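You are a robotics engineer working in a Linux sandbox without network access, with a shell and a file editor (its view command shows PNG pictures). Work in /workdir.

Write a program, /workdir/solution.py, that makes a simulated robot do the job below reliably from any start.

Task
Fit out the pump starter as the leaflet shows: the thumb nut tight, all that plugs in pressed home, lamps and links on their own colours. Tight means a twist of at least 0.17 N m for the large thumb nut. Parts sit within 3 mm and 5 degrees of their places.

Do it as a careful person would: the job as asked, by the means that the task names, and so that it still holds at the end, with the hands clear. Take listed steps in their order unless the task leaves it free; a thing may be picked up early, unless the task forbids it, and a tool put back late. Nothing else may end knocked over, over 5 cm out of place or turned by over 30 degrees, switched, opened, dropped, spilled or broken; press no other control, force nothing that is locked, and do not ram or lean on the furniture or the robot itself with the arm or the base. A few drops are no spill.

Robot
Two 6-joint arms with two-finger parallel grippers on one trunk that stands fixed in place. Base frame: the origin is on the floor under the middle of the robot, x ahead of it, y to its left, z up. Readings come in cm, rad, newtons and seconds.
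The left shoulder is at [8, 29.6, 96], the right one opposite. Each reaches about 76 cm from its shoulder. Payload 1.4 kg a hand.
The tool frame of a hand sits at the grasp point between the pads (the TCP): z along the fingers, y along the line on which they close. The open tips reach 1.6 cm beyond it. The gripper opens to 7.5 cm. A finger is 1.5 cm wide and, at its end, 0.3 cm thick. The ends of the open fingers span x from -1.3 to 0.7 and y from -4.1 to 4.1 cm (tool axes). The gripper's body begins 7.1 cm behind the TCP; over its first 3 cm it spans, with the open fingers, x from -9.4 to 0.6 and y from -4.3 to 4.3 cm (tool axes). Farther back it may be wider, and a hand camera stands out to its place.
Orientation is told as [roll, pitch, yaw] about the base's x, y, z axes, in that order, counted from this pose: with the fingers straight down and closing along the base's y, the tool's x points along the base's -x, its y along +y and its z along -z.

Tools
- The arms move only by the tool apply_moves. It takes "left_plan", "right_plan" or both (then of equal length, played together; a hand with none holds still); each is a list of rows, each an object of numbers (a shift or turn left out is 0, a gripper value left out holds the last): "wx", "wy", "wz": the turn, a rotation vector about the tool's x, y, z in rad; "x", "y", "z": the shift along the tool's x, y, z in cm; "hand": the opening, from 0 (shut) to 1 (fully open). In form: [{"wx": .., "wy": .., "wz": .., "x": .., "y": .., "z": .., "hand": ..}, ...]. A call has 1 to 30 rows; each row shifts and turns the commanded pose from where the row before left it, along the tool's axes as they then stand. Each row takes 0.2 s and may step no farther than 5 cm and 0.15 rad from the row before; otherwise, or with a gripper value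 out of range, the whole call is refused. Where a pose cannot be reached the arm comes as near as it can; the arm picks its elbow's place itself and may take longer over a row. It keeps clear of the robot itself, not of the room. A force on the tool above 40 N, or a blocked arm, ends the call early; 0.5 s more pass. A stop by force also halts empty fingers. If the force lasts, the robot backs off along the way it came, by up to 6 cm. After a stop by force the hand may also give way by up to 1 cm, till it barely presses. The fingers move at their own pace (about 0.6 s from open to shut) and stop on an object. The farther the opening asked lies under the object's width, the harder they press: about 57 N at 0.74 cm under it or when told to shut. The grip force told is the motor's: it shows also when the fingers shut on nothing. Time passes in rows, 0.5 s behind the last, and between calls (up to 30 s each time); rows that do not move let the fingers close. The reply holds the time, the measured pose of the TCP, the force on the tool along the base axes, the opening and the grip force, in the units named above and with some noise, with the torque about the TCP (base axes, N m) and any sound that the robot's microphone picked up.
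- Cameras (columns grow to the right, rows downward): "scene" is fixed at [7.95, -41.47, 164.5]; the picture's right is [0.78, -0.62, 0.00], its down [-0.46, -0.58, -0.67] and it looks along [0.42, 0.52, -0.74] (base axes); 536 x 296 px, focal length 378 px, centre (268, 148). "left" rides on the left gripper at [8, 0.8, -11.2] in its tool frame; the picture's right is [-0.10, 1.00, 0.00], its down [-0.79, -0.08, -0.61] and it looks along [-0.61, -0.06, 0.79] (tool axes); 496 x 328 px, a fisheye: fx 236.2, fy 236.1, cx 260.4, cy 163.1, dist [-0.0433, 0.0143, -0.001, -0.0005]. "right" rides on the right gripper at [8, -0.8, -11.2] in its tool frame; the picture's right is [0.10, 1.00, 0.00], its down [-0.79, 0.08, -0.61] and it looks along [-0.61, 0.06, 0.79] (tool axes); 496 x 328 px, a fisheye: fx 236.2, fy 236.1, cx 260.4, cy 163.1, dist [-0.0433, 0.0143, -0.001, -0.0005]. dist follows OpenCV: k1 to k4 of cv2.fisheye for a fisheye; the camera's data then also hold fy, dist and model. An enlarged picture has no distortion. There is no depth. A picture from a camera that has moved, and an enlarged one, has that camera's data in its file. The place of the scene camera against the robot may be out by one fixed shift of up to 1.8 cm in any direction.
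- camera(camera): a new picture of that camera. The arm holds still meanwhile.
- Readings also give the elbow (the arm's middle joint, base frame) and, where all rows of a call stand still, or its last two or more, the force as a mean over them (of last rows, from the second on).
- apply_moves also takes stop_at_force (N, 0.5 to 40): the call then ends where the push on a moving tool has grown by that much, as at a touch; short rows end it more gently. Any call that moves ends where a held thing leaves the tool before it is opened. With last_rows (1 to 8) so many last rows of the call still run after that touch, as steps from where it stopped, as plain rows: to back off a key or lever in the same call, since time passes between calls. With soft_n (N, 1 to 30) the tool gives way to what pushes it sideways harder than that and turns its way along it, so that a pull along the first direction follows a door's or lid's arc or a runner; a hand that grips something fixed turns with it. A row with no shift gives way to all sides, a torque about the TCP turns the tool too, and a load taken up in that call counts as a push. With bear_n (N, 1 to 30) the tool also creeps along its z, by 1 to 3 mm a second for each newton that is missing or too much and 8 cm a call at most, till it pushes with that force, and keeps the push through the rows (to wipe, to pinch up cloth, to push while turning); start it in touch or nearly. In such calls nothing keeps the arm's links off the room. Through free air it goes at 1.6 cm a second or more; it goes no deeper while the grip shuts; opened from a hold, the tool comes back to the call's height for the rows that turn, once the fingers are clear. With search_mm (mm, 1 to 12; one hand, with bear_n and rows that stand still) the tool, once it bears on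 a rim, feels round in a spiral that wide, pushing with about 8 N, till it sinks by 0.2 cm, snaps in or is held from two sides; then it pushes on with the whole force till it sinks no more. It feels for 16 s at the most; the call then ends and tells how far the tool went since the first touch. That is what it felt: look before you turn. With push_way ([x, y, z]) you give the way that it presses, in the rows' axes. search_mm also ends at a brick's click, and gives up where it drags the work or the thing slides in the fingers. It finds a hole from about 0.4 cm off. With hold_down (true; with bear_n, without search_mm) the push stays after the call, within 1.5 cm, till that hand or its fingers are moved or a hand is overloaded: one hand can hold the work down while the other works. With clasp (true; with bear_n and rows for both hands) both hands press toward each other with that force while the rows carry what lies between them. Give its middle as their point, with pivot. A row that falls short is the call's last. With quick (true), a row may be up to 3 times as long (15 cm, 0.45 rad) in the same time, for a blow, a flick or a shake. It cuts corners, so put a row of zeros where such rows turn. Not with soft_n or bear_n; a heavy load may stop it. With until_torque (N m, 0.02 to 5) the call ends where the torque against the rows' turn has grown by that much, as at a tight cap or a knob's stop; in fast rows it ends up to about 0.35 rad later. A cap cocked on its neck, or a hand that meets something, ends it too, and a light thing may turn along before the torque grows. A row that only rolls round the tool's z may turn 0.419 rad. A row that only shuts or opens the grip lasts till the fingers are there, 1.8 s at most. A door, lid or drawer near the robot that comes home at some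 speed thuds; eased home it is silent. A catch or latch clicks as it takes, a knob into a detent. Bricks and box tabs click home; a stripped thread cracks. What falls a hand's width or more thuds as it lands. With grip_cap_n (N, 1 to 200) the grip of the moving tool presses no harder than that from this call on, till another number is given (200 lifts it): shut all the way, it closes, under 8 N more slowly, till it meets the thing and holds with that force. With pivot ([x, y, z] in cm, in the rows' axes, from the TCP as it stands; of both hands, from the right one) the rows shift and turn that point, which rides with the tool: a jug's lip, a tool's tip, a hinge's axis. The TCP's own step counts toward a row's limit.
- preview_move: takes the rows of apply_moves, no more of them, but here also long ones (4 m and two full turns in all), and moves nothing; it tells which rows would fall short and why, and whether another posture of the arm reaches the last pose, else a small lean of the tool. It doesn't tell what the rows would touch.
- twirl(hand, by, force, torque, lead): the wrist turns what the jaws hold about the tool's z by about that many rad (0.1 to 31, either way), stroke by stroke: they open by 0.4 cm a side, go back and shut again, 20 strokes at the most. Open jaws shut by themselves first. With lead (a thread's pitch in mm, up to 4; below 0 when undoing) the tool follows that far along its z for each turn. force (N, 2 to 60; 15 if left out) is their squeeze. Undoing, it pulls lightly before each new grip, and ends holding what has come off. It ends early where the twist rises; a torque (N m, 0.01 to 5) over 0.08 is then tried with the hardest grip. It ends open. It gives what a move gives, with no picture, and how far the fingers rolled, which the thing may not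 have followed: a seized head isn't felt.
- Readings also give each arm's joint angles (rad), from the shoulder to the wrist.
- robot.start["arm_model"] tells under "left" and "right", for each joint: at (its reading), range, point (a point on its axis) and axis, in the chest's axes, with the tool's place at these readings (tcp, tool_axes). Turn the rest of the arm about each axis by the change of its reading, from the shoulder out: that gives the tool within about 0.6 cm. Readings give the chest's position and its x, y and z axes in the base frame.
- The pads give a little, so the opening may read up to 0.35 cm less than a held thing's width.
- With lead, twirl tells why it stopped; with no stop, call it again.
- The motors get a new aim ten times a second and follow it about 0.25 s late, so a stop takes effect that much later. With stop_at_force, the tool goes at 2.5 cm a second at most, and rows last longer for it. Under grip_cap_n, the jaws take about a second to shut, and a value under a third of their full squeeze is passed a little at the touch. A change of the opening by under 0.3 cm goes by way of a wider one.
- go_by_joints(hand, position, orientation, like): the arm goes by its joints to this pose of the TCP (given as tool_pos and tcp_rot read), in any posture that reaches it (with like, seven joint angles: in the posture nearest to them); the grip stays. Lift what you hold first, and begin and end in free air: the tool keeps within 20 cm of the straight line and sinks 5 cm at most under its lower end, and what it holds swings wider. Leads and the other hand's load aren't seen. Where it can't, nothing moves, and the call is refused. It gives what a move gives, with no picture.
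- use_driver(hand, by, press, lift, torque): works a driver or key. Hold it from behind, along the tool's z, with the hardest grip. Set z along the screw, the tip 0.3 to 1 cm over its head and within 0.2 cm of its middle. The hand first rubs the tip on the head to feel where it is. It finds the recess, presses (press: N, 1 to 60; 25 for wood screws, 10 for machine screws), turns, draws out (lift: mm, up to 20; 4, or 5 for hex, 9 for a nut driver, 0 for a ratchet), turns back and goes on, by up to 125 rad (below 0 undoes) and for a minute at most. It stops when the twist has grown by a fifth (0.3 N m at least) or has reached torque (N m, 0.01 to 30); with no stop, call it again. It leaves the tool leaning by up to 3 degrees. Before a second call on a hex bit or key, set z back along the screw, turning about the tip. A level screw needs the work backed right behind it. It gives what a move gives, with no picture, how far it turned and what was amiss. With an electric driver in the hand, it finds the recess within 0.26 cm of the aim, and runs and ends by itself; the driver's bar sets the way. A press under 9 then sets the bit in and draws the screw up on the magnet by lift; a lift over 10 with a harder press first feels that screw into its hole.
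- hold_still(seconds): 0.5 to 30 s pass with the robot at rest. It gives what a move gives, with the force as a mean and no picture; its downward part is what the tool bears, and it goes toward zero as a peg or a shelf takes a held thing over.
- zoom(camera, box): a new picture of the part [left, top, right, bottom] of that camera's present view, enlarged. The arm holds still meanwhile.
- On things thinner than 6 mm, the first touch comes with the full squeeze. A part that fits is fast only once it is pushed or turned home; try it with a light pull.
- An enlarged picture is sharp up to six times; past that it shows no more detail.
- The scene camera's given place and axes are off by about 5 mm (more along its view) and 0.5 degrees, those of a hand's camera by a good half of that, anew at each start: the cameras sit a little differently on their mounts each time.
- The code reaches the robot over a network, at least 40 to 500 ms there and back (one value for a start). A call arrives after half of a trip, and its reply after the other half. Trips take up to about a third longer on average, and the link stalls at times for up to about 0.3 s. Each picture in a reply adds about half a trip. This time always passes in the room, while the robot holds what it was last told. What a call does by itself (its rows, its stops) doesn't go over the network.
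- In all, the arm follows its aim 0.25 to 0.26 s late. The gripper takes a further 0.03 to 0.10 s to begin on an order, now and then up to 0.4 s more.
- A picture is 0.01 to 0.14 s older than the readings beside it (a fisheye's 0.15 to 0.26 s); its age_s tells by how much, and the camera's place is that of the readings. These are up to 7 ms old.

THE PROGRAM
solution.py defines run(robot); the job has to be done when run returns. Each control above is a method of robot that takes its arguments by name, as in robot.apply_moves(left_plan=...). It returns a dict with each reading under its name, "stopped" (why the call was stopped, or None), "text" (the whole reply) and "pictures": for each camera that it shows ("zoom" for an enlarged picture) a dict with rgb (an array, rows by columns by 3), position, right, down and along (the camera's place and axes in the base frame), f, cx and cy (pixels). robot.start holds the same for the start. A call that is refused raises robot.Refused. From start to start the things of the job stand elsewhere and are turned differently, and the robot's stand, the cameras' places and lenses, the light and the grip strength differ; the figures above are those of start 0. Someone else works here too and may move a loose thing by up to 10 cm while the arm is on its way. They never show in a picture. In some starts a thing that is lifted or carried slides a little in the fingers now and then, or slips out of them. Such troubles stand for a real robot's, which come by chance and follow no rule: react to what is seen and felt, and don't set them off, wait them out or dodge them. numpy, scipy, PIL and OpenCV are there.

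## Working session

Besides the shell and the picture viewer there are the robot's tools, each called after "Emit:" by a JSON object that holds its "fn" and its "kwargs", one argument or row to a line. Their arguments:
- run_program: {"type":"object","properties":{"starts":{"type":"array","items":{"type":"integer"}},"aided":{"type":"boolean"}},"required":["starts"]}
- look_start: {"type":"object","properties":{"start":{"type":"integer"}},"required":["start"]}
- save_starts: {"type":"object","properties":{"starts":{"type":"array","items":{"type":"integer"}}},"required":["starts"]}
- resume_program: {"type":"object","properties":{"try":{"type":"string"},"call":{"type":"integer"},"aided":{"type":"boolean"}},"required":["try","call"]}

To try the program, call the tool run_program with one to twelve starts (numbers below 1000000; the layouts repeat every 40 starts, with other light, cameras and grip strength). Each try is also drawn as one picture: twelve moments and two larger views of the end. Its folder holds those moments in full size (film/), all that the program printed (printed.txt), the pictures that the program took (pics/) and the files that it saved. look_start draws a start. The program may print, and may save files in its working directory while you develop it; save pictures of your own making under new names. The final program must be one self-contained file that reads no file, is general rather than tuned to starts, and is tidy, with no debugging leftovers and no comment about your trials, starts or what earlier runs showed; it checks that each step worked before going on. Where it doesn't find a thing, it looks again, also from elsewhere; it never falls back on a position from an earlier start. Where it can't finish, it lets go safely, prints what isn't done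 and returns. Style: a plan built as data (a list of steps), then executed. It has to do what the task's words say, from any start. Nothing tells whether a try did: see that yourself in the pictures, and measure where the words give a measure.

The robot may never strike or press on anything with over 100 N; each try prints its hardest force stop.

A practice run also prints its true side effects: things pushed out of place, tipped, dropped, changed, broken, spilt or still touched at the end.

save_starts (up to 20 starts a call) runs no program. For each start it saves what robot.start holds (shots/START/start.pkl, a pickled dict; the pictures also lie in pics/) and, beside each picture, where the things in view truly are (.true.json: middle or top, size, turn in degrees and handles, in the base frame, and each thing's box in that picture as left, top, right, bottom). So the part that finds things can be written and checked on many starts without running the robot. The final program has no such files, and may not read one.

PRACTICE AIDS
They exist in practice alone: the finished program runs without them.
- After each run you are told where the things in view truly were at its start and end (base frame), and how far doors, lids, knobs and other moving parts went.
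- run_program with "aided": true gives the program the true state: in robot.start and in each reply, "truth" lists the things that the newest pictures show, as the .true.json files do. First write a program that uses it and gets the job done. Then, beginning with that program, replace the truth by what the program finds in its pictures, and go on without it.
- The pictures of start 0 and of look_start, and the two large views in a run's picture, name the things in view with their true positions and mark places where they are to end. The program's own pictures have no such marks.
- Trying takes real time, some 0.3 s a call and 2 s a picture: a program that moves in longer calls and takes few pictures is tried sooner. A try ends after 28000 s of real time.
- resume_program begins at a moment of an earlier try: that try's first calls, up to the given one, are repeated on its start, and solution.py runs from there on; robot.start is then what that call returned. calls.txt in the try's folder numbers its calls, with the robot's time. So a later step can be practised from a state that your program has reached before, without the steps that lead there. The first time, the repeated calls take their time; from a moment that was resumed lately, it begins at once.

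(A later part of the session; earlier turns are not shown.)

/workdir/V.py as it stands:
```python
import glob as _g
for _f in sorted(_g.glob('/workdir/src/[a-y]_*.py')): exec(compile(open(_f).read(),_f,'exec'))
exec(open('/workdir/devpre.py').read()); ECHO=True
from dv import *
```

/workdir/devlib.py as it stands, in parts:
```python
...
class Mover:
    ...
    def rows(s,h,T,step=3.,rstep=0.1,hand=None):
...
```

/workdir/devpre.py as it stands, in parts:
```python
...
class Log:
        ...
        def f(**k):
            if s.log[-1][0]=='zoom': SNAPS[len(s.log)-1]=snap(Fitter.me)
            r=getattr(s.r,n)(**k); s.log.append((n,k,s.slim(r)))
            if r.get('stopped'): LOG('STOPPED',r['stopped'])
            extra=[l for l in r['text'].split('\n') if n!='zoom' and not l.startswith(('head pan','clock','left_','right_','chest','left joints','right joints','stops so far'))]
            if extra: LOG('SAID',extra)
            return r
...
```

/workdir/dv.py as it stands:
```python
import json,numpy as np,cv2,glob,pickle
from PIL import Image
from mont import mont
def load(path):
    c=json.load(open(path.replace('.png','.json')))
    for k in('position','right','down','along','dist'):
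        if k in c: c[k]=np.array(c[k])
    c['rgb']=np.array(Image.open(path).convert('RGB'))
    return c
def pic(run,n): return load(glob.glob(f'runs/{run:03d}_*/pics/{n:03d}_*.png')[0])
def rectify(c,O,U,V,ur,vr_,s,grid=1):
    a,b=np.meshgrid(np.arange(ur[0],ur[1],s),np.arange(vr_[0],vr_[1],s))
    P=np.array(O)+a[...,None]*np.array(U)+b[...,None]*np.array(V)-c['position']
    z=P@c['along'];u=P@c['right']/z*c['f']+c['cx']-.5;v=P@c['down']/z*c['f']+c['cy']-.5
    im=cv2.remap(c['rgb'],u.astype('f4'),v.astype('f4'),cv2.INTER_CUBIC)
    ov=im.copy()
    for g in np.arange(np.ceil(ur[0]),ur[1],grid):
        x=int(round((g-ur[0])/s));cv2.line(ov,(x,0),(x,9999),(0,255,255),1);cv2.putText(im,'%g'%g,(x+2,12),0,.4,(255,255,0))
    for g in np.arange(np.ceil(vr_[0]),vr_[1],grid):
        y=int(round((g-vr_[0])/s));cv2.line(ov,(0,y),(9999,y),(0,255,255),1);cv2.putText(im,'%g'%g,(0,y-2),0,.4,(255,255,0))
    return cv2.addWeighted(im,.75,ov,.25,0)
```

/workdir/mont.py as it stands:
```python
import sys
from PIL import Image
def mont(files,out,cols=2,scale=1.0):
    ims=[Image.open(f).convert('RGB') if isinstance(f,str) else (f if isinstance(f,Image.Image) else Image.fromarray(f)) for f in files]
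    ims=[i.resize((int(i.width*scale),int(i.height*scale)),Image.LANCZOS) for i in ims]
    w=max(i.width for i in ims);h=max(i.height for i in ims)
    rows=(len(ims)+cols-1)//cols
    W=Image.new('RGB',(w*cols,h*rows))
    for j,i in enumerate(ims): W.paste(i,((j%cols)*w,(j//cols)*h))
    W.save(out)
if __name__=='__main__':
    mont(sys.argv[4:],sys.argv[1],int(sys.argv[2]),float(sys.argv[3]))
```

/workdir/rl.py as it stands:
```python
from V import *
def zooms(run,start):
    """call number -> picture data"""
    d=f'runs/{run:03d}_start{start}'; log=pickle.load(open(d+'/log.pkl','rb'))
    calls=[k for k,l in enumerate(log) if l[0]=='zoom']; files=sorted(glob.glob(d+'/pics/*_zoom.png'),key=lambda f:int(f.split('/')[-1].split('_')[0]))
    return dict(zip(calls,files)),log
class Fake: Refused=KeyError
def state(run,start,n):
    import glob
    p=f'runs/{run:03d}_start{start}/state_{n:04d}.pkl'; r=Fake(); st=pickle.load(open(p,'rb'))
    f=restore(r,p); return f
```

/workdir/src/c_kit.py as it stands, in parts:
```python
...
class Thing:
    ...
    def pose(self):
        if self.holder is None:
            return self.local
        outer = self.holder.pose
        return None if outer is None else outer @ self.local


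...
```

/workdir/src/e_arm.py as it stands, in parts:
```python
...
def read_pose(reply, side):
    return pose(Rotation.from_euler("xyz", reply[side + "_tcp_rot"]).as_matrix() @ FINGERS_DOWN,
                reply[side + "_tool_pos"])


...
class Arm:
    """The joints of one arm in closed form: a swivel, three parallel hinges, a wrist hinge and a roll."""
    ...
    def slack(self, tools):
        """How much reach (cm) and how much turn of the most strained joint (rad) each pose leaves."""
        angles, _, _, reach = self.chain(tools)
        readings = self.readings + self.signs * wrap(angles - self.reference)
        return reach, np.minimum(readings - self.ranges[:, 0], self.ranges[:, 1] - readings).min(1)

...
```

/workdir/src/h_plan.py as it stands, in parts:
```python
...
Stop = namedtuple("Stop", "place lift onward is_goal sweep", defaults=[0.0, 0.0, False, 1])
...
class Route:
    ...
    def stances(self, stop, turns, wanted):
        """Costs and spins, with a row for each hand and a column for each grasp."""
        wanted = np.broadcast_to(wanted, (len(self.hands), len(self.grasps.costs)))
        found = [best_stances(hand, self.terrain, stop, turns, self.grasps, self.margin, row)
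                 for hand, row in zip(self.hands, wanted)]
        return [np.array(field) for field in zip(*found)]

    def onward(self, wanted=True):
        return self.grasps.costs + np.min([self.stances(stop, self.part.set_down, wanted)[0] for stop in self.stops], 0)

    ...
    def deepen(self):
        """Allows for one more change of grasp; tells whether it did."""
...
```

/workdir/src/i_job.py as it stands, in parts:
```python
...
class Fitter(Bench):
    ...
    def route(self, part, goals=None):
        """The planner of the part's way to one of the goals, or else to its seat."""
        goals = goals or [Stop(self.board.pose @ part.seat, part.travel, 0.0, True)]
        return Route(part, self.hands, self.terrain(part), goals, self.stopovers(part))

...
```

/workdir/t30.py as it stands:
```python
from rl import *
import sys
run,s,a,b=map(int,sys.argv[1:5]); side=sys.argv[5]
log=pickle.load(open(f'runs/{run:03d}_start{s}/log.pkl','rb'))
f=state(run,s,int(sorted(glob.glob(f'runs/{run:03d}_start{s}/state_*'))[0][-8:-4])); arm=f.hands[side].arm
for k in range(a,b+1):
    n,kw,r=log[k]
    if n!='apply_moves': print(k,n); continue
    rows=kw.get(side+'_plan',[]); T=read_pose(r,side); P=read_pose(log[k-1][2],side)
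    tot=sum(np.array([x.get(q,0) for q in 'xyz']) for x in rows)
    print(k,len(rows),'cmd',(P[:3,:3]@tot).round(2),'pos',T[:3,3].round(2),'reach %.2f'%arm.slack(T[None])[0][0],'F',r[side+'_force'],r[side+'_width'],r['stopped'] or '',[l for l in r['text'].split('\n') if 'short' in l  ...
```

```bash
cd /workdir && export OMP_NUM_THREADS=1 && sed -i "s/P=read_pose(log\[k-1\]\[2\],side)/P=read_pose([l for l in log[:k] if l[0]!='zoom'][-1][2],side)/" t30.py; python t30.py 29 142 62 84 left | cut -c1-170; python t30.py 29 77 100 111 right | cut -c1-170
```

```text
62 15 cmd [  6.05 -16.05  -0.22] pos [63.96  7.29 86.1 ] reach 1.52 F [-9.0, 6.8, -1.1] 3.36  []
63 hold_still
64 hold_still
65 zoom
66 5 cmd [ 0.42  0.44 -1.47] pos [64.08  8.02 84.09] reach 1.15 F [-6.0, 5.1, -0.5] 3.36  []
67 4 cmd [ 0.21 -0.09  0.36] pos [64.49  7.82 84.63] reach 0.91 F [-6.0, 4.2, -0.8] 3.36  []
68 4 cmd [-0.08  0.05 -0.03] pos [64.46  7.85 83.23] reach 1.15 F [5.6, -6.0, -0.8] 3.36  []
69 5 cmd [-0.07  0.04  1.22] pos [64.35  7.93 84.22] reach 1.14 F [5.2, -3.6, -0.9] 3.36  []
70 hold_still
71 zoom
72 zoom
73 4 cmd [ 0.08 -0.07  0.13] pos [64.2   8.05 84.4 ] reach 1.16 F [-0.9, 1.2, -1.2] 3.36  []
74 4 cmd [ 0.18 -0.14  0.01] pos [64.68  7.76 86.19] reach 0.93 F [-6.3, 5.1, -0.1] 3.36  []
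75 5 cmd [-0.18  0.04 -1.58] pos [64.41  8.   84.12] reach 0.83 F [-7.4, 5.6, -1.0] 3.36  []
76 4 cmd [ 0.05 -0.11  0.2 ] pos [64.59  7.91 84.32] reach 0.68 F [2.5, -2.0, -1.4] 3.36  []
77 4 cmd [-0.06 -0.04  0.06] pos [64.58  7.93 84.12] reach 0.83 F [6.8, -6.1, 1.4] 3.36  []
78 4 cmd [-0.06 -0.06  0.2 ] pos [64.38  8.04 84.15] reach 1.05 F [5.4, -3.3, -0.3] 3.36  []
79 4 cmd [ 0.07 -0.14  0.18] pos [64.38  7.97 84.58] reach 1.03 F [-3.7, 2.8, -2.2] 3.36  []
80 4 cmd [ 0.06 -0.08 -0.09] pos [64.67  7.7  85.18] reach 0.87 F [-0.6, -1.0, -0.3] 3.36  []
81 4 cmd [-0.15  0.11 -0.61] pos [64.37  7.82 84.37] reach 0.84 F [-4.6, 2.6, -0.9] 3.36  []
82 4 cmd [0.06 0.01 0.03] pos [64.54  7.75 84.47] reach 0.80 F [0.4, -0.9, -0.3] 3.36  []
83 4 cmd [-0.03  0.05 -0.02] pos [64.49  7.71 84.31] reach 0.74 F [-5.1, 3.2, -0.2] 3.36  []
84 4 cmd [-0.    0.07  0.07] pos [64.49  7.76 83.19] reach 1.03 F [6.9, -5.2, -0.1] 3.36  []
100 13 cmd [18.22  5.43  0.66] pos [64.28 10.03 85.78] reach 1.62 F [0.9, 0.7, 0.5] 3.4  []
101 hold_still
102 zoom
103 5 cmd [ 0.58 -0.65 -1.2 ] pos [64.7   9.42 84.65] reach 1.69 F [-1.5, -0.9, 0.9] 3.4  []
104 4 cmd [ 0.14 -0.08 -0.15] pos [64.98  9.28 84.46] reach 1.73 F [0.4, 0.5, 0.8] 3.4  []
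105 hold_still
106 zoom
107 zoom
108 4 cmd [-0.07  0.03 -0.21] pos [64.86  9.21 83.69] reach 1.91 F [1.3, 1.6, -0.1] 3.4  []
109 4 cmd [0.02 0.08 0.29] pos [64.88  9.24 83.52] reach 1.95 F [3.8, 1.6, -0.8] 3.4  []
110 4 cmd [0.01 0.07 0.45] pos [64.85  9.23 83.45] reach 2.01 F [1.5, 1.1, -1.4] 3.4  []
111 4 cmd [0.04 0.08 0.52] pos [64.83  9.27 83.52] reach 2.00 F [-1.5, -0.7, -2.8] 3.4  []
```

```bash
cd /workdir && export OMP_NUM_THREADS=1 && cat > t31.py <<'E'
from rl import *
rows_=[]
for d in sorted(glob.glob('runs/02[3459]_start*')):
    run,s=int(d[5:8]),int(d.split('start')[1])
    if not glob.glob(d+'/state_*'): continue
    log=pickle.load(open(d+'/log.pkl','rb')); st=pickle.load(open(sorted(glob.glob(d+'/state_*'))[0],'rb'))['start']
    arms={k:Arm(st,k) for k in('left','right')}; prev=log[0][2]; last=0
    for n,kw,r in log[1:]:
        if n=='zoom': continue
        if n=='apply_moves' and not r['stopped']:
            side='left' if 'left_plan' in kw else 'right'; rows=kw[side+'_plan']; T=read_pose(r,side); P=read_pose(prev,side)
            tot=P[:3,:3]@sum(np.array([x.get(q,0) for q in 'xyz']) for x in rows)
            if norm(tot)<.35 and last<.7 and 'hand' not in rows[0]: rows_.append((arms[side].slack(T[None])[0][0],abs(T[2,3]-P[2,3]),run*1000+s))
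            last=norm(tot)
        prev=r
a=np.array(rows_)
for lo,hi in zip((0,.6,.8,1,1.2,1.4,1.7,2,2.5,3,4),(.6,.8,1,1.2,1.4,1.7,2,2.5,3,4,99)):
    m=(a[:,0]>=lo)&(a[:,0]<hi); print(lo,hi,m.sum(),len(set(a[m,2])),np.percentile(a[m,1],[50,80,95]).round(2) if m.any() else '')
E
python t31.py
```

```text
0 0.6 30 5 [0.2  0.61 1.03]
0.6 0.8 16 5 [0.22 0.82 1.  ]
0.8 1 23 8 [0.08 0.43 1.69]
1 1.2 28 8 [0.19 0.46 1.03]
1.2 1.4 75 14 [0.04 0.28 0.57]
1.4 1.7 37 11 [0.08 0.35 0.66]
1.7 2 84 16 [0.07 0.26 0.58]
2 2.5 246 22 [0.09 0.28 0.56]
2.5 3 338 20 [0.05 0.24 0.52]
3 4 572 27 [0.07 0.23 0.42]
4 99 1840 32 [0.04 0.16 0.35]
```

```bash
cd /workdir && export OMP_NUM_THREADS=1 && W=170 ./L 29 149 '.' | awk -F'[][]' '$2>=116 && $2<=135' | grep -vE 'CHECK' | head -24;  W=170 ./L 29 117 'astray|TROUBLE' | head -12; ls runs/029_start{149,117}/state*
```

```text
[116] STOPPED stopped in row 10 (right hand): the held thing left the tool; the commanded pose is now the measured one
[116] SAID ['stopped in row 10 (right hand): the held thing left the tool; the commanded pose is now the measured one']
[116] 
[116] TROUBLE run capacitor the hand was stopped on its way
[122] track right board .94 190 [.217 -.118 .262 .005 -.012 .001]
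[122] track right start capacitor .96 23 [.091 .103 .008 -. .002 -.]
[123] astray run capacitor True .32 37 [78.5 22.6 75.8] [.7 .7 .] [.088 -.124 .077 .027 -.004 .036]
[123] astray run capacitor False .45 60 [79.7 19.2 75.4] [.7 .7 .] [.065 .336 .929 -.082 .045 .067]
[123] astray run capacitor False .39 25 [80.4 24.6 73.7] [. . 1.] [.714 -1.027 -.265 .193 .191 .011]
[124] astray run capacitor True .36 48 [80.1 17.1 75.4] [.7 .7 .] [-.143 .596 -.376 -.102 .006 .037]
[124] astray run capacitor False .47 29 [78.8 12.7 75.8] [.7 .7 .] [.109 -.051 .188 .056 .026 .052]
[124] astray run capacitor False .25 20 [79. 18.2 74.4] [. . 1.] [.284 -.825 -.56 -.005 .321 -.007]
[125] astray run capacitor True .4 33 [76.3 12. 75.4] [.7 .7 .] [-.081 .145 -.178 -.041 .013 .092]
[125] astray run capacitor False .44 28 [78.8 12.7 75.8] [.7 .7 .] [.029 -.041 .192 .033 .013 -.018]
[125] astray run capacitor False .3 24 [79. 18.2 74.4] [. . 1.] [.528 -.871 -.707 -.02 .34 -.016]
[126] astray run capacitor True .3 37 [65.1 8.6 74.9] [. . 1.] [-.163 -.061 .035 -.081 -.033 -.001]
[126] astray run capacitor False .4 51 [69.4 11.9 78.4] [.7 .7 .] [-.019 .556 .198 -.361 .301 .164]
[126] path right 1 1.32
[127] path left 1 .65
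[130] track left board .9 177 [-.011 -.205 -.054 -.006 .004 -.003]
[130] track left fuse block .74 94 [.007 .069 .046 -.003 .001 -.002]
[130] track left strap rest .78 51 [-.105 .181 -.034 -.003 -. -.002]
[131] astray run capacitor True .84 46 [43.2 4.3 75.4] [.7 .7 .] [-.46 .23 .076 .011 .01 -.051]
[131] 
[54] TROUBLE run capacitor the hand was stopped on its way
[61] astray run capacitor True .62 57 [66. 19.8 75.7] [.7 .7 .] [.041 .274 .165 .005 .009 .112]
[61] astray run capacitor False .62 57 [66. 19.8 75.7] [.7 .7 .] [.041 .274 .165 .005 .009 .112]
[61] astray run capacitor False .4 62 [66.3 25.1 74.] [. . 1.] [-.115 -.061 -.453 .039 -.502 -.059]
[62] astray run capacitor True .66 57 [65.3 26.3 75.7] [.7 .7 .] [-.595 .085 .125 .036 -.036 .139]
[62] astray run capacitor False .6 56 [66. 19.8 75.7] [.7 .7 .] [.006 .269 .168 .002 -.005 .105]
[62] astray run capacitor False .36 55 [66.3 25.1 74.] [. . 1.] [-.041 -.063 -.566 .022 -.373 .018]
[63] astray run capacitor True .45 34 [75. 5.2 76.1] [.7 .7 .] [.301 .202 .231 .085 .013 -.019]
[63] astray run capacitor False .54 53 [76.7 -1.2 76.1] [.7 .7 .] [.684 .623 .108 .075 .049 -.01]
[64] astray run capacitor True .36 42 [66.4 26.1 74.] [. . 1.] [.177 .185 .498 -.116 .188 -.018]
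[64] astray run capacitor False .68 44 [65.3 26.8 75.7] [.7 .7 .] [-.222 -.319 -.198 .024 .022 .116]
[64] astray run capacitor False .38 50 [66.3 25.1 74.] [. . 1.] [.213 -.037 -.473 .027 -.438 .024]
runs/029_start117/state_0053.pkl
runs/029_start117/state_0054.pkl
runs/029_start117/state_0065.pkl
runs/029_start117/state_0067.pkl
runs/029_start117/state_0071.pkl
runs/029_start117/state_0089.pkl
runs/029_start117/state_0091.pkl
runs/029_start117/state_0095.pkl
runs/029_start117/state_0098.pkl
runs/029_start117/state_0124.pkl
runs/029_start117/state_0126.pkl
runs/029_start149/state_0061.pkl
runs/029_start149/state_0090.pkl
runs/029_start149/state_0115.pkl
runs/029_start149/state_0116.pkl
runs/029_start149/state_0131.pkl
runs/029_start149/state_0139.pkl
runs/029_start149/state_0148.pkl
```

```bash
cd /workdir && export OMP_NUM_THREADS=1 && cat > t32.py <<'E'
from rl import *
import sys,time
from t_plan import desc
import V; V.ECHO=True
run,s,n=map(int,sys.argv[1:4]); f=state(run,s,n); f.shunned=[]; p=f.things[sys.argv[4]]
print(p.pose.round(2),p.holder and p.holder.name,f.level)
t=time.time(); r=f.route(p); print(len(r.stopovers),'stopovers',[(s.place[:3,3].round(0).tolist(),s.place[:3,2].round(1).tolist()) for s in r.stopovers][:12])
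first,turns=r.stances(Stop(p.pose,1.0),p.take_up,True); G=r.grasps.tools
ang=np.degrees(np.arctan2(G[:,0,2],-G[:,2,2]))
for h,row in zip('lr',first): print(h,'take',[(int(round(a)),round(float(row[abs(ang-a)<1].min()),1)) for a in np.unique(ang.round()) if np.isfinite(row[abs(ang-a)<1].min())])
for k in range(3):
    on=r.onward()
    for h,row in zip('lr',on): print(h,'onward',k,[(int(round(a)),round(float(row[abs(ang-a)<1].min()),1)) for a in np.unique(ang.round()) if np.isfinite(row[abs(ang-a)<1].min())])
    r.deepen()
print(time.time()-t)
E
python t32.py 29 149 131 'run capacitor' | cut -c1-420
```

```text
[[-0.36  0.36  0.86 42.78]
 [ 0.61 -0.61  0.51  4.55]
 [ 0.71  0.71  0.   75.39]
 [ 0.    0.    0.    1.  ]] None 73.67829541674837
6 stopovers [([45.0, 8.0, 74.0], [0.0, 0.0, 1.0]), ([44.0, 13.0, 74.0], [0.0, 0.0, 1.0]), ([43.0, 3.0, 74.0], [0.0, 0.0, 1.0]), ([45.0, 8.0, 81.0], [0.0, 0.0, -1.0]), ([44.0, 13.0, 81.0], [0.0, 0.0, -1.0]), ([43.0, 3.0, 81.0], [0.0, 0.0, -1.0])]
l take [(-125, 1.7), (-120, 1.7), (-115, 1.6), (-110, 1.6), (-105, 1.6), (-100, 1.6), (-95, 1.7), (75, 3.1), (80, 1.6), (85, 1.0), (90, 0.6), (95, 0.7), (100, 0.8), (105, 0.9), (110, 1.0), (115, 1.0), (120, 1.1), (125, 1.1), (130, 1.2), (135, 1.3), (140, 1.8)]
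r take [(110, 2.3), (115, 1.3), (120, 1.1), (125, 1.1), (130, 1.2), (135, 1.3), (140, 1.8)]
l onward 0 []
r onward 0 [(60, 5.7)]
l onward 1 [(-55, 9.7), (-50, 8.9), (-45, 8.7), (-40, 8.6), (-35, 8.5), (-30, 8.4), (-25, 8.3), (-20, 8.3), (-15, 8.2), (-10, 8.2), (-5, 8.2), (0, 8.2), (5, 8.2), (10, 8.2), (15, 8.2), (20, 8.3), (25, 8.3), (30, 8.4), (35, 8.5), (40, 8.6), (45, 8.7), (50, 8.9), (55, 9.0), (60, 9.2), (65, 9.9)]
r onward 1 [(-55, 9.8), (-50, 9.0), (-45, 8.9), (-40, 8.8), (-35, 8.6), (-30, 8.5), (-25, 8.5), (-20, 8.4), (-15, 8.4), (-10, 8.5), (-5, 8.5), (0, 8.7), (5, 8.9), (10, 9.1), (15, 8.4), (20, 8.3), (25, 8.3), (30, 8.4), (35, 8.5), (40, 8.6), (45, 8.7), (50, 8.8), (55, 9.0), (60, 5.7), (65, 9.9)]
l onward 2 [(-55, 9.7), (-50, 8.9), (-45, 8.7), (-40, 8.6), (-35, 8.5), (-30, 8.4), (-25, 8.3), (-20, 8.3), (-15, 8.2), (-10, 8.2), (-5, 8.2), (0, 8.2), (5, 8.2), (10, 8.2), (15, 8.2), (20, 8.3), (25, 8.3), (30, 8.4), (35, 8.5), (40, 8.6), (45, 8.7), (50, 8.9), (55, 9.0), (60, 9.2), (65, 9.9)]
r onward 2 [(-55, 9.8), (-50, 9.0), (-45, 8.9), (-40, 8.8), (-35, 8.6), (-30, 8.5), (-25, 8.5), (-20, 8.4), (-15, 8.4), (-10, 8.5), (-5, 8.5), (0, 8.7), (5, 8.9), (10, 9.1), (15, 8.4), (20, 8.3), (25, 8.3), (30, 8.4), (35, 8.5), (40, 8.6), (45, 8.7), (50, 8.8), (55, 9.0), (60, 5.7), (65, 9.9)]
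6.807915925979614
```

```bash
cd /workdir && ls runs/029_start117/fit_00[5-9]*astray* | head -20 | tr '\n' ' '; W=170 ./L 29 117 'astray|TROUBLE' | sed -n 13,34p; python mont.py v/a.png 4 0.5 $(ls runs/029_start117/fit_006[1-4]*astray* | sed -n '1p;4p;10p') $(ls runs/029_start117/fit_00[89]*astray* | head -5)
```

```text
runs/029_start117/fit_0061_astray58.jpg runs/029_start117/fit_0061_astray59.jpg runs/029_start117/fit_0061_astray60.jpg runs/029_start117/fit_0062_astray61.jpg runs/029_start117/fit_0062_astray62.jpg runs/029_start117/fit_0062_astray63.jpg runs/029_start117/fit_0063_astray64.jpg runs/029_start117/fit_0063_astray65.jpg runs/029_start117/fit_0064_astray66.jpg runs/029_start117/fit_0064_astray67.jpg runs/029_start117/fit_0064_astray68.jpg runs/029_start117/fit_0065_astray69.jpg runs/029_start117/fit_0065_astray70.jpg runs/029_start117/fit_0079_astray86.jpg runs/029_start117/fit_0089_astray100.jpg runs/029_start117/fit_0089_astray101.jpg runs/029_start117/fit_0089_astray102.jpg runs/029_start117/fit_0089_astray103.jpg [65] astray run capacitor True .23 19 [65.8 10.1 75.2] [. . 1.] [-.473 -.534 .396 .339 -.043 -.007]
[65] astray run capacitor False .56 29 [69. 8.1 76.9] [.7 .7 .] [.179 .163 .079 -.064 -.001 -.007]
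[65] TROUBLE run capacitor no grasp leads to its place
[67] TROUBLE run capacitor no grasp leads to its place
[71] TROUBLE run capacitor no grasp leads to its place
[79] astray run capacitor True .85 56 [66.6 19.9 75.7] [.7 .7 .] [-.241 .214 -.171 .104 .046 -.004]
[89] astray run capacitor True .64 109 [65.2 18.6 75.7] [.7 .7 .] [-.002 -.322 .115 .153 .077 .03]
[89] astray run capacitor False .64 107 [65.2 17.7 75.7] [.7 .7 .] [-.001 .502 .066 .155 .017 .081]
[89] astray run capacitor False .36 66 [63.7 25.6 74.] [. . 1.] [.381 -.556 .289 .249 -.022 .008]
[89] astray run capacitor False .34 41 [64.6 23.1 81.3] [-. . -1.] [-.745 .424 -.415 .283 -.162 -.013]
[89] TROUBLE run capacitor no grasp leads to its place
[91] TROUBLE run capacitor no grasp leads to its place
[95] TROUBLE run capacitor no grasp leads to its place
[98] TROUBLE run capacitor no grasp leads to its place
[105] astray run capacitor True .67 63 [66.8 20.1 75.7] [.7 .7 .] [-.333 .121 -.283 .129 .044 .015]
[105] astray run capacitor False .67 63 [66.8 20.1 75.7] [.7 .7 .] [-.333 .121 -.283 .129 .044 .015]
[106] astray run capacitor True .74 45 [64.7 26.4 75.7] [.7 .7 .] [.027 .068 .215 .148 .03 .034]
[106] astray run capacitor False .69 65 [66.8 20.1 75.7] [.7 .7 .] [-.316 .131 -.294 .132 .052 .025]
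[106] astray run capacitor False .52 56 [66. 25.3 74.] [. . 1.] [-.294 .031 -.257 .096 -.364 -.012]
[107] astray run capacitor True .81 13 [70. 37.3 75.7] [.7 .7 .] [.196 -.492 -.121 -.015 .036 -.15]
[107] astray run capacitor False .63 27 [75.2 39.7 75.7] [.7 .7 .] [.364 -.398 .266 -.079 .161 -.112]
[107] astray run capacitor False .81 21 [73.5 38.6 74.] [. . 1.] [.135 -.698 -.078 .102 -.048 .018]
```

View /workdir/v/a.png

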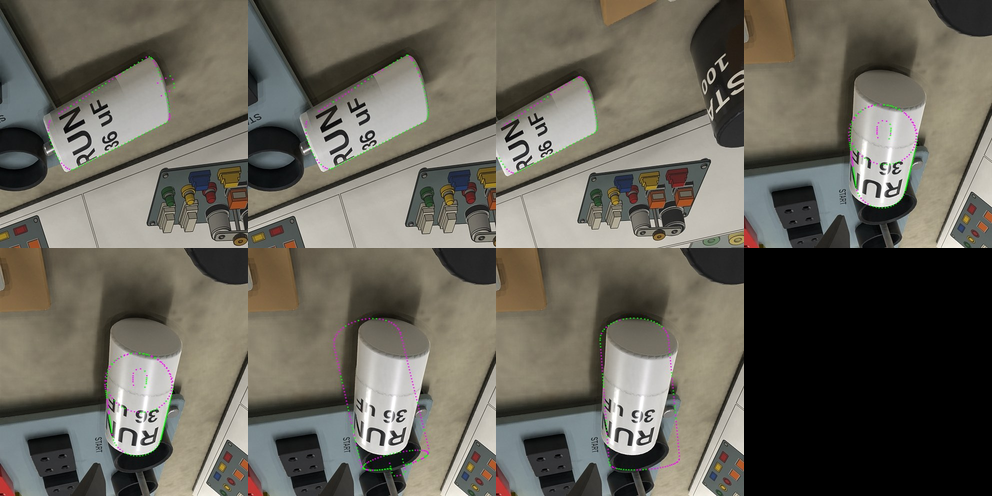

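```bash
cd /workdir && W=150 ./L 29 142 'TROUBLE|STOP|astray|taking|placing|lined' | sed -n 8,60p | cut -c1-150
```

```text
[92] STOPPED stopped in row 5 (left hand): the force on the tool passed its limit at 40 N (the readings are from after the stop); the commanded pose i
[92] TROUBLE run capacitor the hand was stopped on its way
[95] STOPPED stopped in row 5 (left hand): the force on the tool passed its limit at 40 N (the readings are from after the stop); the commanded pose i
[95] placing False -4.009 7
[107] lined up [.012 -. .095 .002 .002 .002]
[122] astray run capacitor True .87 129 [57.3 20.1 75.1] [. . 1.] [.081 -.082 .191 .003 -.001 -.017]
[122] taking run capacitor 5.411 left 4 1.0 [57.226 19.983 80.527 .064 2.879 -.008]
[126] taking run capacitor 5.391 left 4 1.0 [57.27 20.129 80.527 .066 2.879 -.009]
[153] placing False 5.249 4
[167] lined up [-.064 -.02 -.004 -.003 .004 .001]
[179] astray run capacitor True .8 136 [39.8 10. 75.1] [. . 1.] [.024 .011 .095 -.01 -.009 -.001]
[179] taking run capacitor 3.652 left 1 1.0 [39.971 10.283 80.378 1.169 -2.016 .545]
[183] taking run capacitor 3.681 left 1 1.0 [40.09 10.604 80.378 1.17 -2.015 .546]
[207] placing True 3.06 1
[212] placing True 4.208 1
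[216] placing True inf 1
[216] placing False 9.574 4
[224] lined up [-.031 .061 -.01 . .003 .001]
[238] astray run capacitor True .88 176 [39.8 9.7 75.1] [. . 1.] [-.21 -.238 .246 -.044 .057 .026]
[238] taking run capacitor 7.388 right 4 1.0 [39.197 9.302 80.312 -.391 2.066 .226]
[243] taking run capacitor 9.447 left 4 1.0 [40.7 10.271 80.877 1.338 1.641 -.852]
[267] placing True 6.953 4
[281] lined up [-.018 .034 -.107 .003 .002 -.002]
[295] taking start capacitor 1.478 left 1 1.0 [68.804 33.746 80.408 -.499 2.312 .207]
[299] taking start capacitor 1.538 left 1 1.0 [69.035 34.146 80.378 -.87 2.132 .405]
[328] placing True .76 1
[346] lined up [-.042 .045 -.019 .002 .003 -.002]
[365] taking strap rest 8.738 right 54 1.0 [62.234 -20.624 77.565 .162 2.352 -.067]
[370] taking strap rest 8.732 right 54 1.0 [62.24 -20.736 77.565 .159 2.352 -.066]
[388] placing True 7.002 54
[396] lined up [.031 -.014 .096 .005 .01 .002]
[407] astray strap rest True .93 241 [41.1 17. 75.1] [. . 1.] [.09 .056 .173 .004 -.009 .007]
[407] taking strap 6.223 left 10 1.0 [40.909 16.711 77.949 -2.056 2.074 -.453]
[412] taking strap 6.198 left 10 1.0 [40.481 16.602 77.949 -2.042 2.09 -.456]
[440] placing True 3.438 10
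[454] lined up [-.002 .026 .012 . .004 -.001]
[467] taking thumb nut 4.36 left 4 1.0 [54.407 -7.669 77.023 1.441 1.971 -.597]
[472] taking thumb nut 3.423 left 1 1.0 [53.966 -7.823 77.023 1.44 1.972 -.596]
[488] placing True 1.128 1
[506] lined up [.006 .013 .113 -.003 .001 -.]
[742] taking strap rest 1.481 right 33 1.0 [37.859 16.838 77.459 .012 2.356 -.005]
[747] taking strap rest 1.49 right 33 1.0 [38.138 16.751 77.459 -.017 2.356 .007]
[767] placing True .636 33
[768] STOPPED stopped in row 16 (right hand): the held thing left the tool; the commanded pose is now the measured one
[768] TROUBLE strap rest the hand was stopped on its way
[775] astray strap rest True .15 12 [48.7 -2.4 76.8] [-. . -1.] [.098 .504 .119 -.335 .044 .168]
[775] astray strap rest False .15 12 [48.7 -2.4 76.8] [-. . -1.] [.098 .504 .119 -.335 .044 .168]
[775] astray strap rest False .22 14 [49.2 -1.9 75.1] [. . 1.] [-.636 1.461 .08 -.186 -.115 .294]
[775] astray strap rest False .16 16 [47.1 .5 77.5] [-1. . .] [.003 -.629 -.372 .027 -.321 -.385]
[775] astray strap rest False .3 15 [47.5 -3.9 77.5] [1. . .] [-.066 -.114 -.152 .056 .01 -.027]
[776] astray strap rest True .5 22 [49.4 .9 75.1] [. . 1.] [-.333 -.073 -.577 -.305 .204 .233]
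[776] astray strap rest False .89 57 [46.8 2.5 75.1] [. . 1.] [-.193 .033 .945 -.221 .373 .056]
[776] astray strap rest False .81 43 [46.8 2.5 76.8] [-. . -1.] [-.076 .162 -.005 -.2 .392 .225]
```

```bash
cd /workdir && for s in 77 37; do W=130 ./L 29 $s 'TROUBLE strap|slid|hover|taking strap rest|track right strap' | awk '!/track/ || last!~/track/ {print} {last=$0}' | head -24; echo; done
```

```text
[22] track right strap rest .89 57 [-.013 -.284 -.005 .002 -.001 .001]
[198] slide strap rest 5.13 right [-4.83 -1.294] [77.282 -14.116 76.597 1.429 1.782 1.029] [.845 .188 -.5]
[203] track right strap rest .9 176 [-.09 .317 -.099 -.002 -.017 -.003]
[214] hover [.089 .013 .176 . -.002 .001]
[219] slid [-1.879 -.364 -1.905 -.007 .023 .001] [6.24 1.26 .63]
[219] slid [-1.879 -.364 -1.905 -.007 .023 .001] [6.24 1.26 .63]
[219] slid [-1.879 -.364 -1.905 -.007 .023 .001] [6.24 1.26 .63]
[219] slid [-1.879 -.364 -1.905 -.007 .023 .001] [6.24 1.26 .63]
[224] track right strap rest .87 133 [1.571 .088 .013 .002 .001 -.01]
[224] TROUBLE strap rest no grasp leads to its place
[226] slide strap rest 4.963 right [-4.83 -1.294] [76.922 -14.196 76.597 -1.718 1.376 -.795] [.845 .189 -.5]
[230] track right strap rest .92 177 [.267 .27 -.039 .004 -.022 .004]
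[240] hover [.087 .038 .275 . -.001 .001]
[247] slid [-1.766 -.474 -1.825 -.005 .027 -.006] [5.89 1.35 1.05]
[247] slid [-1.766 -.474 -1.825 -.005 .027 -.006] [5.89 1.35 1.05]
[247] slid [-1.766 -.474 -1.825 -.005 .027 -.006] [5.89 1.35 1.05]
[247] slid [-1.766 -.474 -1.825 -.005 .027 -.006] [5.89 1.35 1.05]
[252] track right strap rest .88 152 [1.329 .228 .129 -.019 -.002 -.008]
[252] TROUBLE strap rest no grasp leads to its place
[254] slide strap rest 6.16 right [-5. .] [76.341 -10.409 76.696 1.699 1.564 .814] [.816 -.068 -.574]
[259] track right strap rest .89 191 [.43 .145 -.044 -.008 -.016 .019]
[276] hover [.273 .032 .547 .007 -.016 .]
[283] slid [-2.143 -.455 -1.822 -.018 .059 -.] [-1.05 -.44 5.4]
[283] slid [-2.143 -.455 -1.822 -.018 .059 -.] [-1.05 -.44 5.4]

[22] track right strap rest .86 55 [.056 -.225 .018 -. -.001 .007]
[198] slide strap rest 5.031 right [-4.83 -1.294] [77.506 -14.158 76.785 -1.965 1.071 -.558] [.688 .444 -.574]
[203] track right strap rest .88 191 [-.201 -.332 .034 .002 -.024 .008]
[221] hover [-.117 -.052 -.062 -.004 .012 -.002]
[226] slid [-1.859 -.507 -1.881 -.003 .038 -.005] [4.31 .85 1.44]
[226] slid [-1.859 -.507 -1.881 -.003 .038 -.005] [4.31 .85 1.44]
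[226] slid [-1.859 -.507 -1.881 -.003 .038 -.005] [4.31 .85 1.44]
[226] slid [-1.859 -.507 -1.881 -.003 .038 -.005] [4.31 .85 1.44]
[231] track right strap rest .88 147 [1.675 .542 .002 -.004 -.004 .013]
[231] TROUBLE strap rest no grasp leads to its place
[233] slide strap rest 4.821 right [-4.83 -1.294] [77.065 -13.577 76.785 1.728 1.52 .791] [.812 -.104 -.574]
[238] track right strap rest .84 166 [.029 .146 -.126 .005 -.019 .008]
[246] hover [.027 .027 .35 .001 .003 .003]
[251] slid [-.971 -.18 -.299 .007 -.026 .003] [4.89 1.23 2.26]
[252] slid [-2.267 -.455 -.297 .007 -.026 .003] [4.8 .8 2.5]
[253] slid [-3.451 -.766 -.295 .006 -.024 .002] [5.1 1.1 1.]
[254] slid [-4.613 -1.066 -.306 .006 -.023 .002] [4.2 1.1 2.3]
[259] track right strap rest .76 130 [-.362 -.464 .066 -.008 -.006 -.111]
[259] taking strap rest 23.415 right 54 1.0 [72.245 -13.21 76.402 -.046 2.269 .021]
[263] track right strap rest .94 120 [.148 .186 -.021 -.012 -. -.007]
[263] taking strap rest 23.59 right 54 1.0 [72.383 -13.014 76.402 -.037 2.269 .017]
[267] track right strap rest .83 186 [.05 .011 -.077 -.013 -.01 .002]
[379] taking strap rest 5.746 right 33 1.0 [41.965 11.48 76.402 -1.238 1.984 .577]
[384] track right strap rest .89 56 [.194 -.272 .143 .012 .002 -.057]
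```

```bash
cd /workdir && export OMP_NUM_THREADS=1; python t30.py 29 77 213 219 right | cut -c1-120;echo; python t30.py 29 77 240 247 right | cut -c1-120; echo; python t30.py 29 37 220 226 right | cut -c1-120; echo; python t30.py 29 37 246 252 right | cut -c1-120; python mont.py v/a.png 3 0.8 $(ls runs/029_start77/fit_02[01]*rest* | tail -1) $(ls runs/029_start37/fit_021*rest* | tail -1) $(ls runs/029_start37/fit_024*rest* | tail -1)
```

```text
213 4 cmd [-0.22 -0.11 -0.4 ] pos [ 75.65 -14.87  77.74] reach 2.83 F [0.4, -0.7, 0.5] 0.0  []
214 4 cmd [-0.   -0.05  0.05] pos [ 75.66 -14.95  77.71] reach 2.83 F [1.2, -0.1, 0.9] 0.0  []
215 4 cmd [-0.13 -0.02 -0.48] pos [ 75.53 -14.95  77.42] reach 2.90 F [0.2, -0.6, 1.2] 0.0  []
216 4 cmd [-0.13 -0.02 -0.48] pos [ 75.53 -14.95  77.39] reach 2.91 F [-1.3, 0.1, 1.3] 0.0  []
217 4 cmd [-0.13 -0.02 -0.48] pos [ 75.58 -14.95  77.37] reach 2.92 F [-4.0, -0.5, 3.7] 0.0  []
218 7 cmd [-1.72 -0.38 -3.78] pos [ 75.45 -14.91  77.15] reach 3.00 F [3.2, 0.0, 3.3] 0.0  []
219 10 cmd [-1.31 -0.31 -0.09] pos [ 73.72 -15.27  75.6 ] reach 4.22 F [5.3, 1.0, -0.1] 0.0  []

240 4 cmd [-0.03 -0.03 -0.04] pos [ 75.88 -14.65  77.81] reach 2.73 F [0.2, -1.2, 0.1] 0.0  []
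241 4 cmd [-0.12 -0.04 -0.48] pos [ 75.86 -14.64  77.74] reach 2.73 F [-0.2, -0.4, 1.0] 0.0  []
242 4 cmd [-0.12 -0.04 -0.48] pos [ 75.86 -14.62  77.49] reach 2.72 F [0.2, 0.4, 1.7] 0.0  []
243 4 cmd [-0.12 -0.04 -0.48] pos [ 75.88 -14.63  77.46] reach 2.71 F [-1.7, 0.3, 1.4] 0.0  []
244 4 cmd [-0.12 -0.04 -0.49] pos [ 75.9  -14.62  77.45] reach 2.73 F [-1.2, -0.3, 2.1] 0.0  []
245 4 cmd [-0.12 -0.04 -0.49] pos [ 75.93 -14.58  77.43] reach 2.72 F [0.0, -0.4, 3.6] 0.0  []
246 6 cmd [-1.54 -0.33 -2.95] pos [ 75.65 -14.66  77.24] reach 2.92 F [1.4, 0.0, 4.5] 0.0  []
247 10 cmd [-1.3  -0.32 -0.1 ] pos [ 74.06 -15.1   75.67] reach 3.97 F [4.5, 1.3, -0.1] 0.0  []

220 4 cmd [0.16 0.06 0.28] pos [ 75.95 -15.54  77.75] reach 2.62 F [1.6, 0.2, -0.6] 0.01  []
221 4 cmd [0.11 0.03 0.24] pos [ 75.94 -15.55  77.74] reach 2.63 F [-2.5, -0.7, 1.6] 0.01  []
222 4 cmd [-0.13 -0.03 -0.49] pos [ 75.96 -15.55  77.73] reach 2.61 F [-3.4, -0.3, 1.1] 0.01  []
223 4 cmd [-0.13 -0.03 -0.49] pos [ 76.04 -15.59  77.68] reach 2.61 F [-0.7, 0.0, 1.8] 0.01  []
224 4 cmd [-0.13 -0.03 -0.49] pos [ 76.06 -15.55  77.63] reach 2.60 F [-2.7, -0.2, 1.5] 0.01  []
225 7 cmd [-1.78 -0.41 -3.62] pos [ 76.01 -15.52  77.42] reach 2.60 F [0.3, 0.2, 4.0] 0.01  []
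226 10 cmd [-1.31 -0.32 -0.06] pos [ 74.23 -15.95  75.89] reach 3.88 F [4.4, 0.4, 2.3] 0.01  []

246 4 cmd [-0.02 -0.01 -0.25] pos [ 76.02 -14.33  77.91] reach 2.33 F [-3.4, -0.6, 1.5] 0.0  []
247 4 cmd [-0.13 -0.03 -0.49] pos [ 76.03 -14.32  77.82] reach 2.33 F [-3.2, -1.0, 2.0] 0.0  []
248 4 cmd [-0.13 -0.03 -0.49] pos [ 76.04 -14.33  77.63] reach 2.36 F [-3.3, -1.1, 1.6] 0.0  []
249 4 cmd [-0.13 -0.03 -0.49] pos [ 76.03 -14.29  77.49] reach 2.34 F [-1.5, -0.4, 1.9] 0.0  []
250 7 cmd [-1.93 -0.42 -4.02] pos [ 76.03 -14.28  77.25] reach 2.37 F [3.9, 1.4, 3.0] 0.0  []
251 10 cmd [-1.31 -0.3  -0.08] pos [ 75.02 -14.51  77.26] reach 3.59 F [3.7, 0.6, 2.3] 0.0  []
252 7 cmd [-1.3 -0.3 -0.1] pos [ 73.73 -14.75  77.25] reach 4.89 F [4.8, 0.8, 2.5] 0.0  []ls: cannot access 'runs/029_start37/fit_021*rest*': No such file or directory
```

View /workdir/v/a.png

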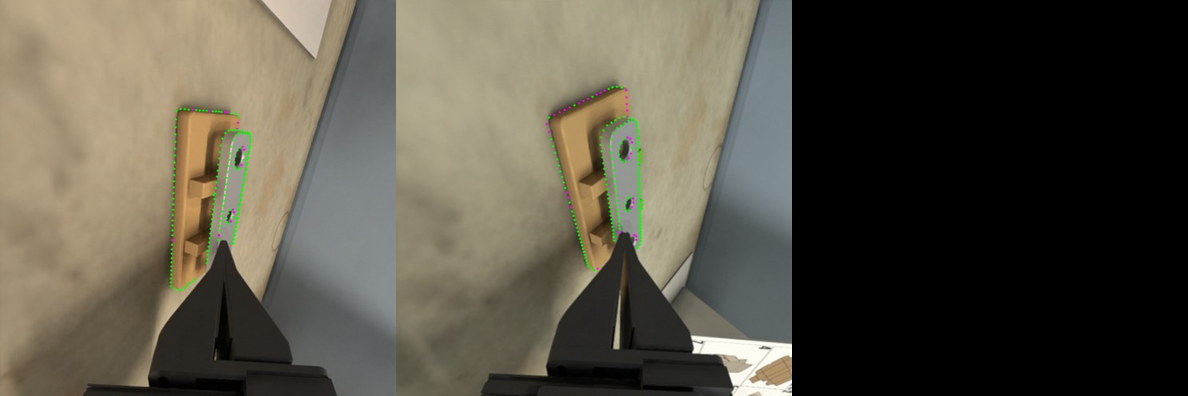

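```bash
cd /workdir && for s in 29 69; do W=130 ./L 29 $s 'TROUBLE|slid|hover|taking thumb|astray thumb nut True' | uniq | awk -F'[][]' '$2>300' | head -22; echo; done; W=150 ./L 29 69 '.' | awk -F'[][]' '$2<200' | grep -B7 -A1 TROUBLE | grep -v CHECK | head -30
```

```text
[315] slide thumb nut 2.688 right [-2.5 -4.33] [68.911 -3.529 76.062 1.337 2.002 1.042] [.757 .314 -.574]
[330] hover [.116 .07 .302 .006 -.003 .]
[334] slid [-.668 -.547 -.307 .007 -.013 -.001] [4.2 2.4 1.8]
[335] slid [-1.726 -1.145 -.446 .009 -.004 .019] [7.3 4.6 .]
[336] slid [-2.11 -1.611 -.288 .007 -.025 .02] [6.3 4.9 1.3]
[337] slid [-3.632 -3.428 -1.602 -.002 .023 .016] [.9 1.7 2.6]
[342] TROUBLE thumb nut no grasp leads to its place
[344] slide thumb nut 6.998 right [1.294 -4.83] [67.033 -3.488 76.235 1.723 1.808 .749] [.706 .034 -.707]
[348] TROUBLE thumb nut it is not where it was
[350] slide thumb nut 7.04 right [1.294 -4.83] [67.142 -3.808 76.329 -.45 2.233 .21] [.706 .296 -.643]
[354] TROUBLE thumb nut it is not where it was
[356] slide thumb nut 8.737 right [1.294 -4.83] [67.098 -4.197 76.062 1.001 2.29 1.192] [.601 .556 -.574]
[370] hover [.087 .063 .267 .001 -.001 -.001]
[373] slid [-.226 -.529 -.805 -.01 .012 .005] [-1.55 1.71 3.6]
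[378] TROUBLE thumb nut no grasp leads to its place
[385] astray thumb nut True .75 18 [57. 2.5 77.5] [-. . -1.] [-.065 .052 -.007 .006 -.012 .008]
[389] taking thumb nut 2.931 left 1 1.0 [56.451 3.525 77.991 1.316 1.944 -.614]
[395] astray thumb nut True .7 83 [57.5 3.2 75.3] [. -. 1.] [.05 -.068 -.06 . -.011 .056]
[395] taking thumb nut 4.158 left 4 1.0 [57.374 3.95 77.073 1.415 1.876 -.687]
[409] TROUBLE thumb nut the fingers did not close on it
[412] taking thumb nut 7.45 left 4 1.0 [57.576 4.792 77.166 1.595 1.76 -.77]
[417] astray thumb nut True .75 85 [57.9 3.6 75.3] [. -. 1.] [.024 -.274 -.095 .002 -.006 -.035]

[560] slide thumb nut 2.678 right [-2.5 -4.33] [68.957 -3.629 76.012 1.338 2. 1.041] [.757 .313 -.574]
[574] hover [.078 -.038 .285 -.003 -.007 .]
[579] slid [-.531 -.592 -.252 .012 -.018 -.004] [4. 1.9 2.4]
[580] slid [-1.464 -1.095 -.186 .019 -.014 .012] [5.2 2.4 1.9]
[581] slid [-2.031 -1.903 -.423 .014 -.02 .016] [4.5 4.1 1.6]
[582] slid [-2.837 -2.759 -.407 .01 -.017 .025] [5.6 4.4 1.5]
[587] TROUBLE thumb nut no grasp leads to its place
[589] slide thumb nut 4.873 right [-. -5.] [67.356 -3.796 76.186 1.727 1.802 .747] [.706 .03 -.707]
[605] hover [.089 -.026 .348 .001 .002 -.003]
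[610] slid [.072 -.277 -.248 .013 -.021 .015] [4. 2.99 2.87]
[611] slid [-.186 -.82 -.24 .025 -.02 .032] [4.39 4.08 2.84]
[612] slid [-.206 -1.739 -.24 .029 -.017 .039] [4.4 4.08 3.03]
[613] slid [-.248 -2.927 -.238 .027 -.016 .041] [3.2 3.91 2.91]
[618] taking thumb nut 12.051 right 4 1.0 [68.665 -6.464 75.481 -.268 2.256 .125]
[623] astray thumb nut True .94 150 [69.7 -5.9 73.6] [. . 1.] [-.065 -.038 .067 -.002 -.007 .019]
[623] taking thumb nut 12.41 right 4 1.0 [68.722 -6.189 75.481 -.287 2.254 .134]
[677] astray thumb nut True .93 146 [39.6 1. 73.6] [. . 1.] [-.009 .101 .138 -.001 -.003 -.012]
[677] taking thumb nut 3.787 left 1 1.0 [39.413 2.009 75.481 1.54 1.814 -.718]
[683] astray thumb nut True .88 125 [39.8 1.1 73.6] [. . 1.] [-.022 .138 .041 -.014 .001 -.015]
[683] taking thumb nut 3.797 left 1 1.0 [39.662 2.204 75.481 1.554 1.805 -.724]

[151] track right board .84 208 [.014 -.028 .044 .003 -.001 -.001]
[151] measure run capacitor .72 82 True [-.022 -.039 .556 .086 -.115 .011]
[151] confirm run capacitor .719 [-.02 -.04 .556 .09 -.112 .011]
[154] track right board .67 140 [-.006 .02 .047 . .002 .]
[154] measure run capacitor .75 76 False [-.038 -.02 .511 .032 -.049 .]
[154] confirm run capacitor .745 [-.037 -.022 .511 . . .]
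[154] 
[154] TROUBLE run capacitor it does not sit in its place
--
[164] measure run capacitor .96 54 False [-.039 .091 .007 -.009 -.002 -.039]
[169] track right board .88 265 [-.17 .091 .001 .002 -.001 -.003]
[169] measure run capacitor .74 52 False [.062 -.042 -.094 -.009 . -.033]
[172] track right board .81 297 [.01 .007 .009 . . .002]
[172] measure run capacitor .86 49 False [.259 .054 -.093 -.004 -.001 -.017]
[182] settled [-.121 -.121 -.551 -.007 .01 .001]
[182] 
[182] TROUBLE run capacitor the fingers do not get round it
```

```bash
cd /workdir && W=150 ./L 29 69 '.' | awk -F'[][]' '$2>105 && $2<152' | grep -vE 'track|CHECK|path' | head -30; python t30.py 29 142 85 96 left | cut -c1-150;  python t30.py 29 69 172 182 right | cut -c1-150
```

```text
[109] lifted [.05 -.053 2.867 .002 .003 -.002]
[111] grip run capacitor .73 106 False [.006 .087 -.017 -.004 .001 .007]
[111] placing True 5.791 4
[114] grip run capacitor .74 45 False [.003 -. -.001 . -. -.]
[124] grip run capacitor .79 106 True [-.026 .003 -.02 .001 .093 -.001]
[128] lined up [-.026 -.049 -.012 -.001 .004 -.001]
[134] lowered [-.067 -.059 1.585 .001 .003 .001]
[135] press 1.5 [-.096 -.155 1.337 . . -.003] [7.3 4.5 -1.7] [.0, -.03, -.03]
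[136] press 3 [-.14 -.175 1.235 -.002 . .] [2.9 2.7 -.7] [.02, -.06, .0]
[137] press 5 [-.193 -.211 1.003 -.003 .002 .001] [2.8 2.2 1.6] [.11, -.08, .0]
[138] press 7.5 [-.375 -.332 .164 -.007 .012 .] [-3.3 -1.7 4.3] [.13, -.23, .03]
[139] STOPPED stopped in row 4 (right hand): the arm was blocked; the commanded pose is now the measured one
[139] SAID ['stopped in row 4 (right hand): the arm was blocked; the commanded pose is now the measured one']
[139] press 10 [-.225 -.203 .419 -.003 .004 .004] [-.6 -1.2 1.6] [-.1, .11, .12]
[143] grip run capacitor .75 88 True [.06 -.02 .069 .003 -.116 -.005]
[143] at [-.126 -.151 .474 .067 -.097 -.] False
[151] measure run capacitor .72 82 True [-.022 -.039 .556 .086 -.115 .011]
[151] confirm run capacitor .719 [-.02 -.04 .556 .09 -.112 .011]
85 hold_still
86 10 cmd [-0.    0.05  3.99] pos [64.45  7.79 88.44] reach 0.55 F [-3.2, 2.1, -0.4] 3.36  []
87 22 cmd [-0.09  0.62 -2.06] pos [65.82  8.53 88.27] reach 1.27 F [-8.3, 0.9, 2.0] 3.36  []
88 hold_still
89 hold_still
90 hold_still
91 zoom
92 5 cmd [ 1.21  0.13 -0.16] pos [66.31  8.44 87.51] reach 0.77 F [-3.7, -0.1, -0.2] 3.35 stopped in row 5 (left hand): the force on the tool passed i
93 hold_still
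94 hold_still
95 10 cmd [-0.24  0.02  3.91] pos [64.89  8.7  86.76] reach 0.98 F [9.9, -0.1, -0.6] 3.35 stopped in row 5 (left hand): the force on the tool passed i
96 26 cmd [ 0.5  12.36 -2.11] pos [55.57 21.87 84.17] reach 20.49 F [-3.0, 0.2, 1.0] 3.35  []
172 zoom
173 4 cmd [ 0.33  0.24 -0.72] pos [64.4   9.24 81.53] reach 2.42 F [-4.2, -4.5, 0.4] 4.81  []
174 4 cmd [-0.04 -0.01 -0.22] pos [64.41  9.22 81.47] reach 2.41 F [-4.2, -2.6, 1.8] 4.81  []
175 4 cmd [-0.04  0.   -0.18] pos [64.44  9.28 81.2 ] reach 2.10 F [-3.7, -3.3, 1.0] 4.81  []
176 4 cmd [-0.05 -0.03 -0.01] pos [64.44  9.3  81.19] reach 2.11 F [-2.4, -2.4, 1.9] 4.81  []
177 4 cmd [-0.05 -0.04 -0.  ] pos [64.36  9.28 81.07] reach 2.16 F [-0.1, -0.3, -0.3] 4.81  []
178 4 cmd [-0.01 -0.03  0.06] pos [64.31  9.3  80.81] reach 2.24 F [-2.5, -1.7, 0.6] 4.81  []
179 4 cmd [ 0.02 -0.05  0.24] pos [64.28  9.17 80.65] reach 2.28 F [2.4, 0.5, 0.1] 4.81  []
180 4 cmd [0.05 0.04 0.38] pos [64.19  9.17 80.52] reach 2.31 F [3.1, 2.8, -1.8] 4.81  []
181 4 cmd [0.13 0.04 0.51] pos [64.14  9.11 80.43] reach 2.30 F [0.1, -0.6, -1.0] 4.81  []
182 4 cmd [0.18 0.1  0.6 ] pos [64.23  9.1  80.63] reach 2.29 F [-0.2, 0.3, -0.9] 4.81  []
```

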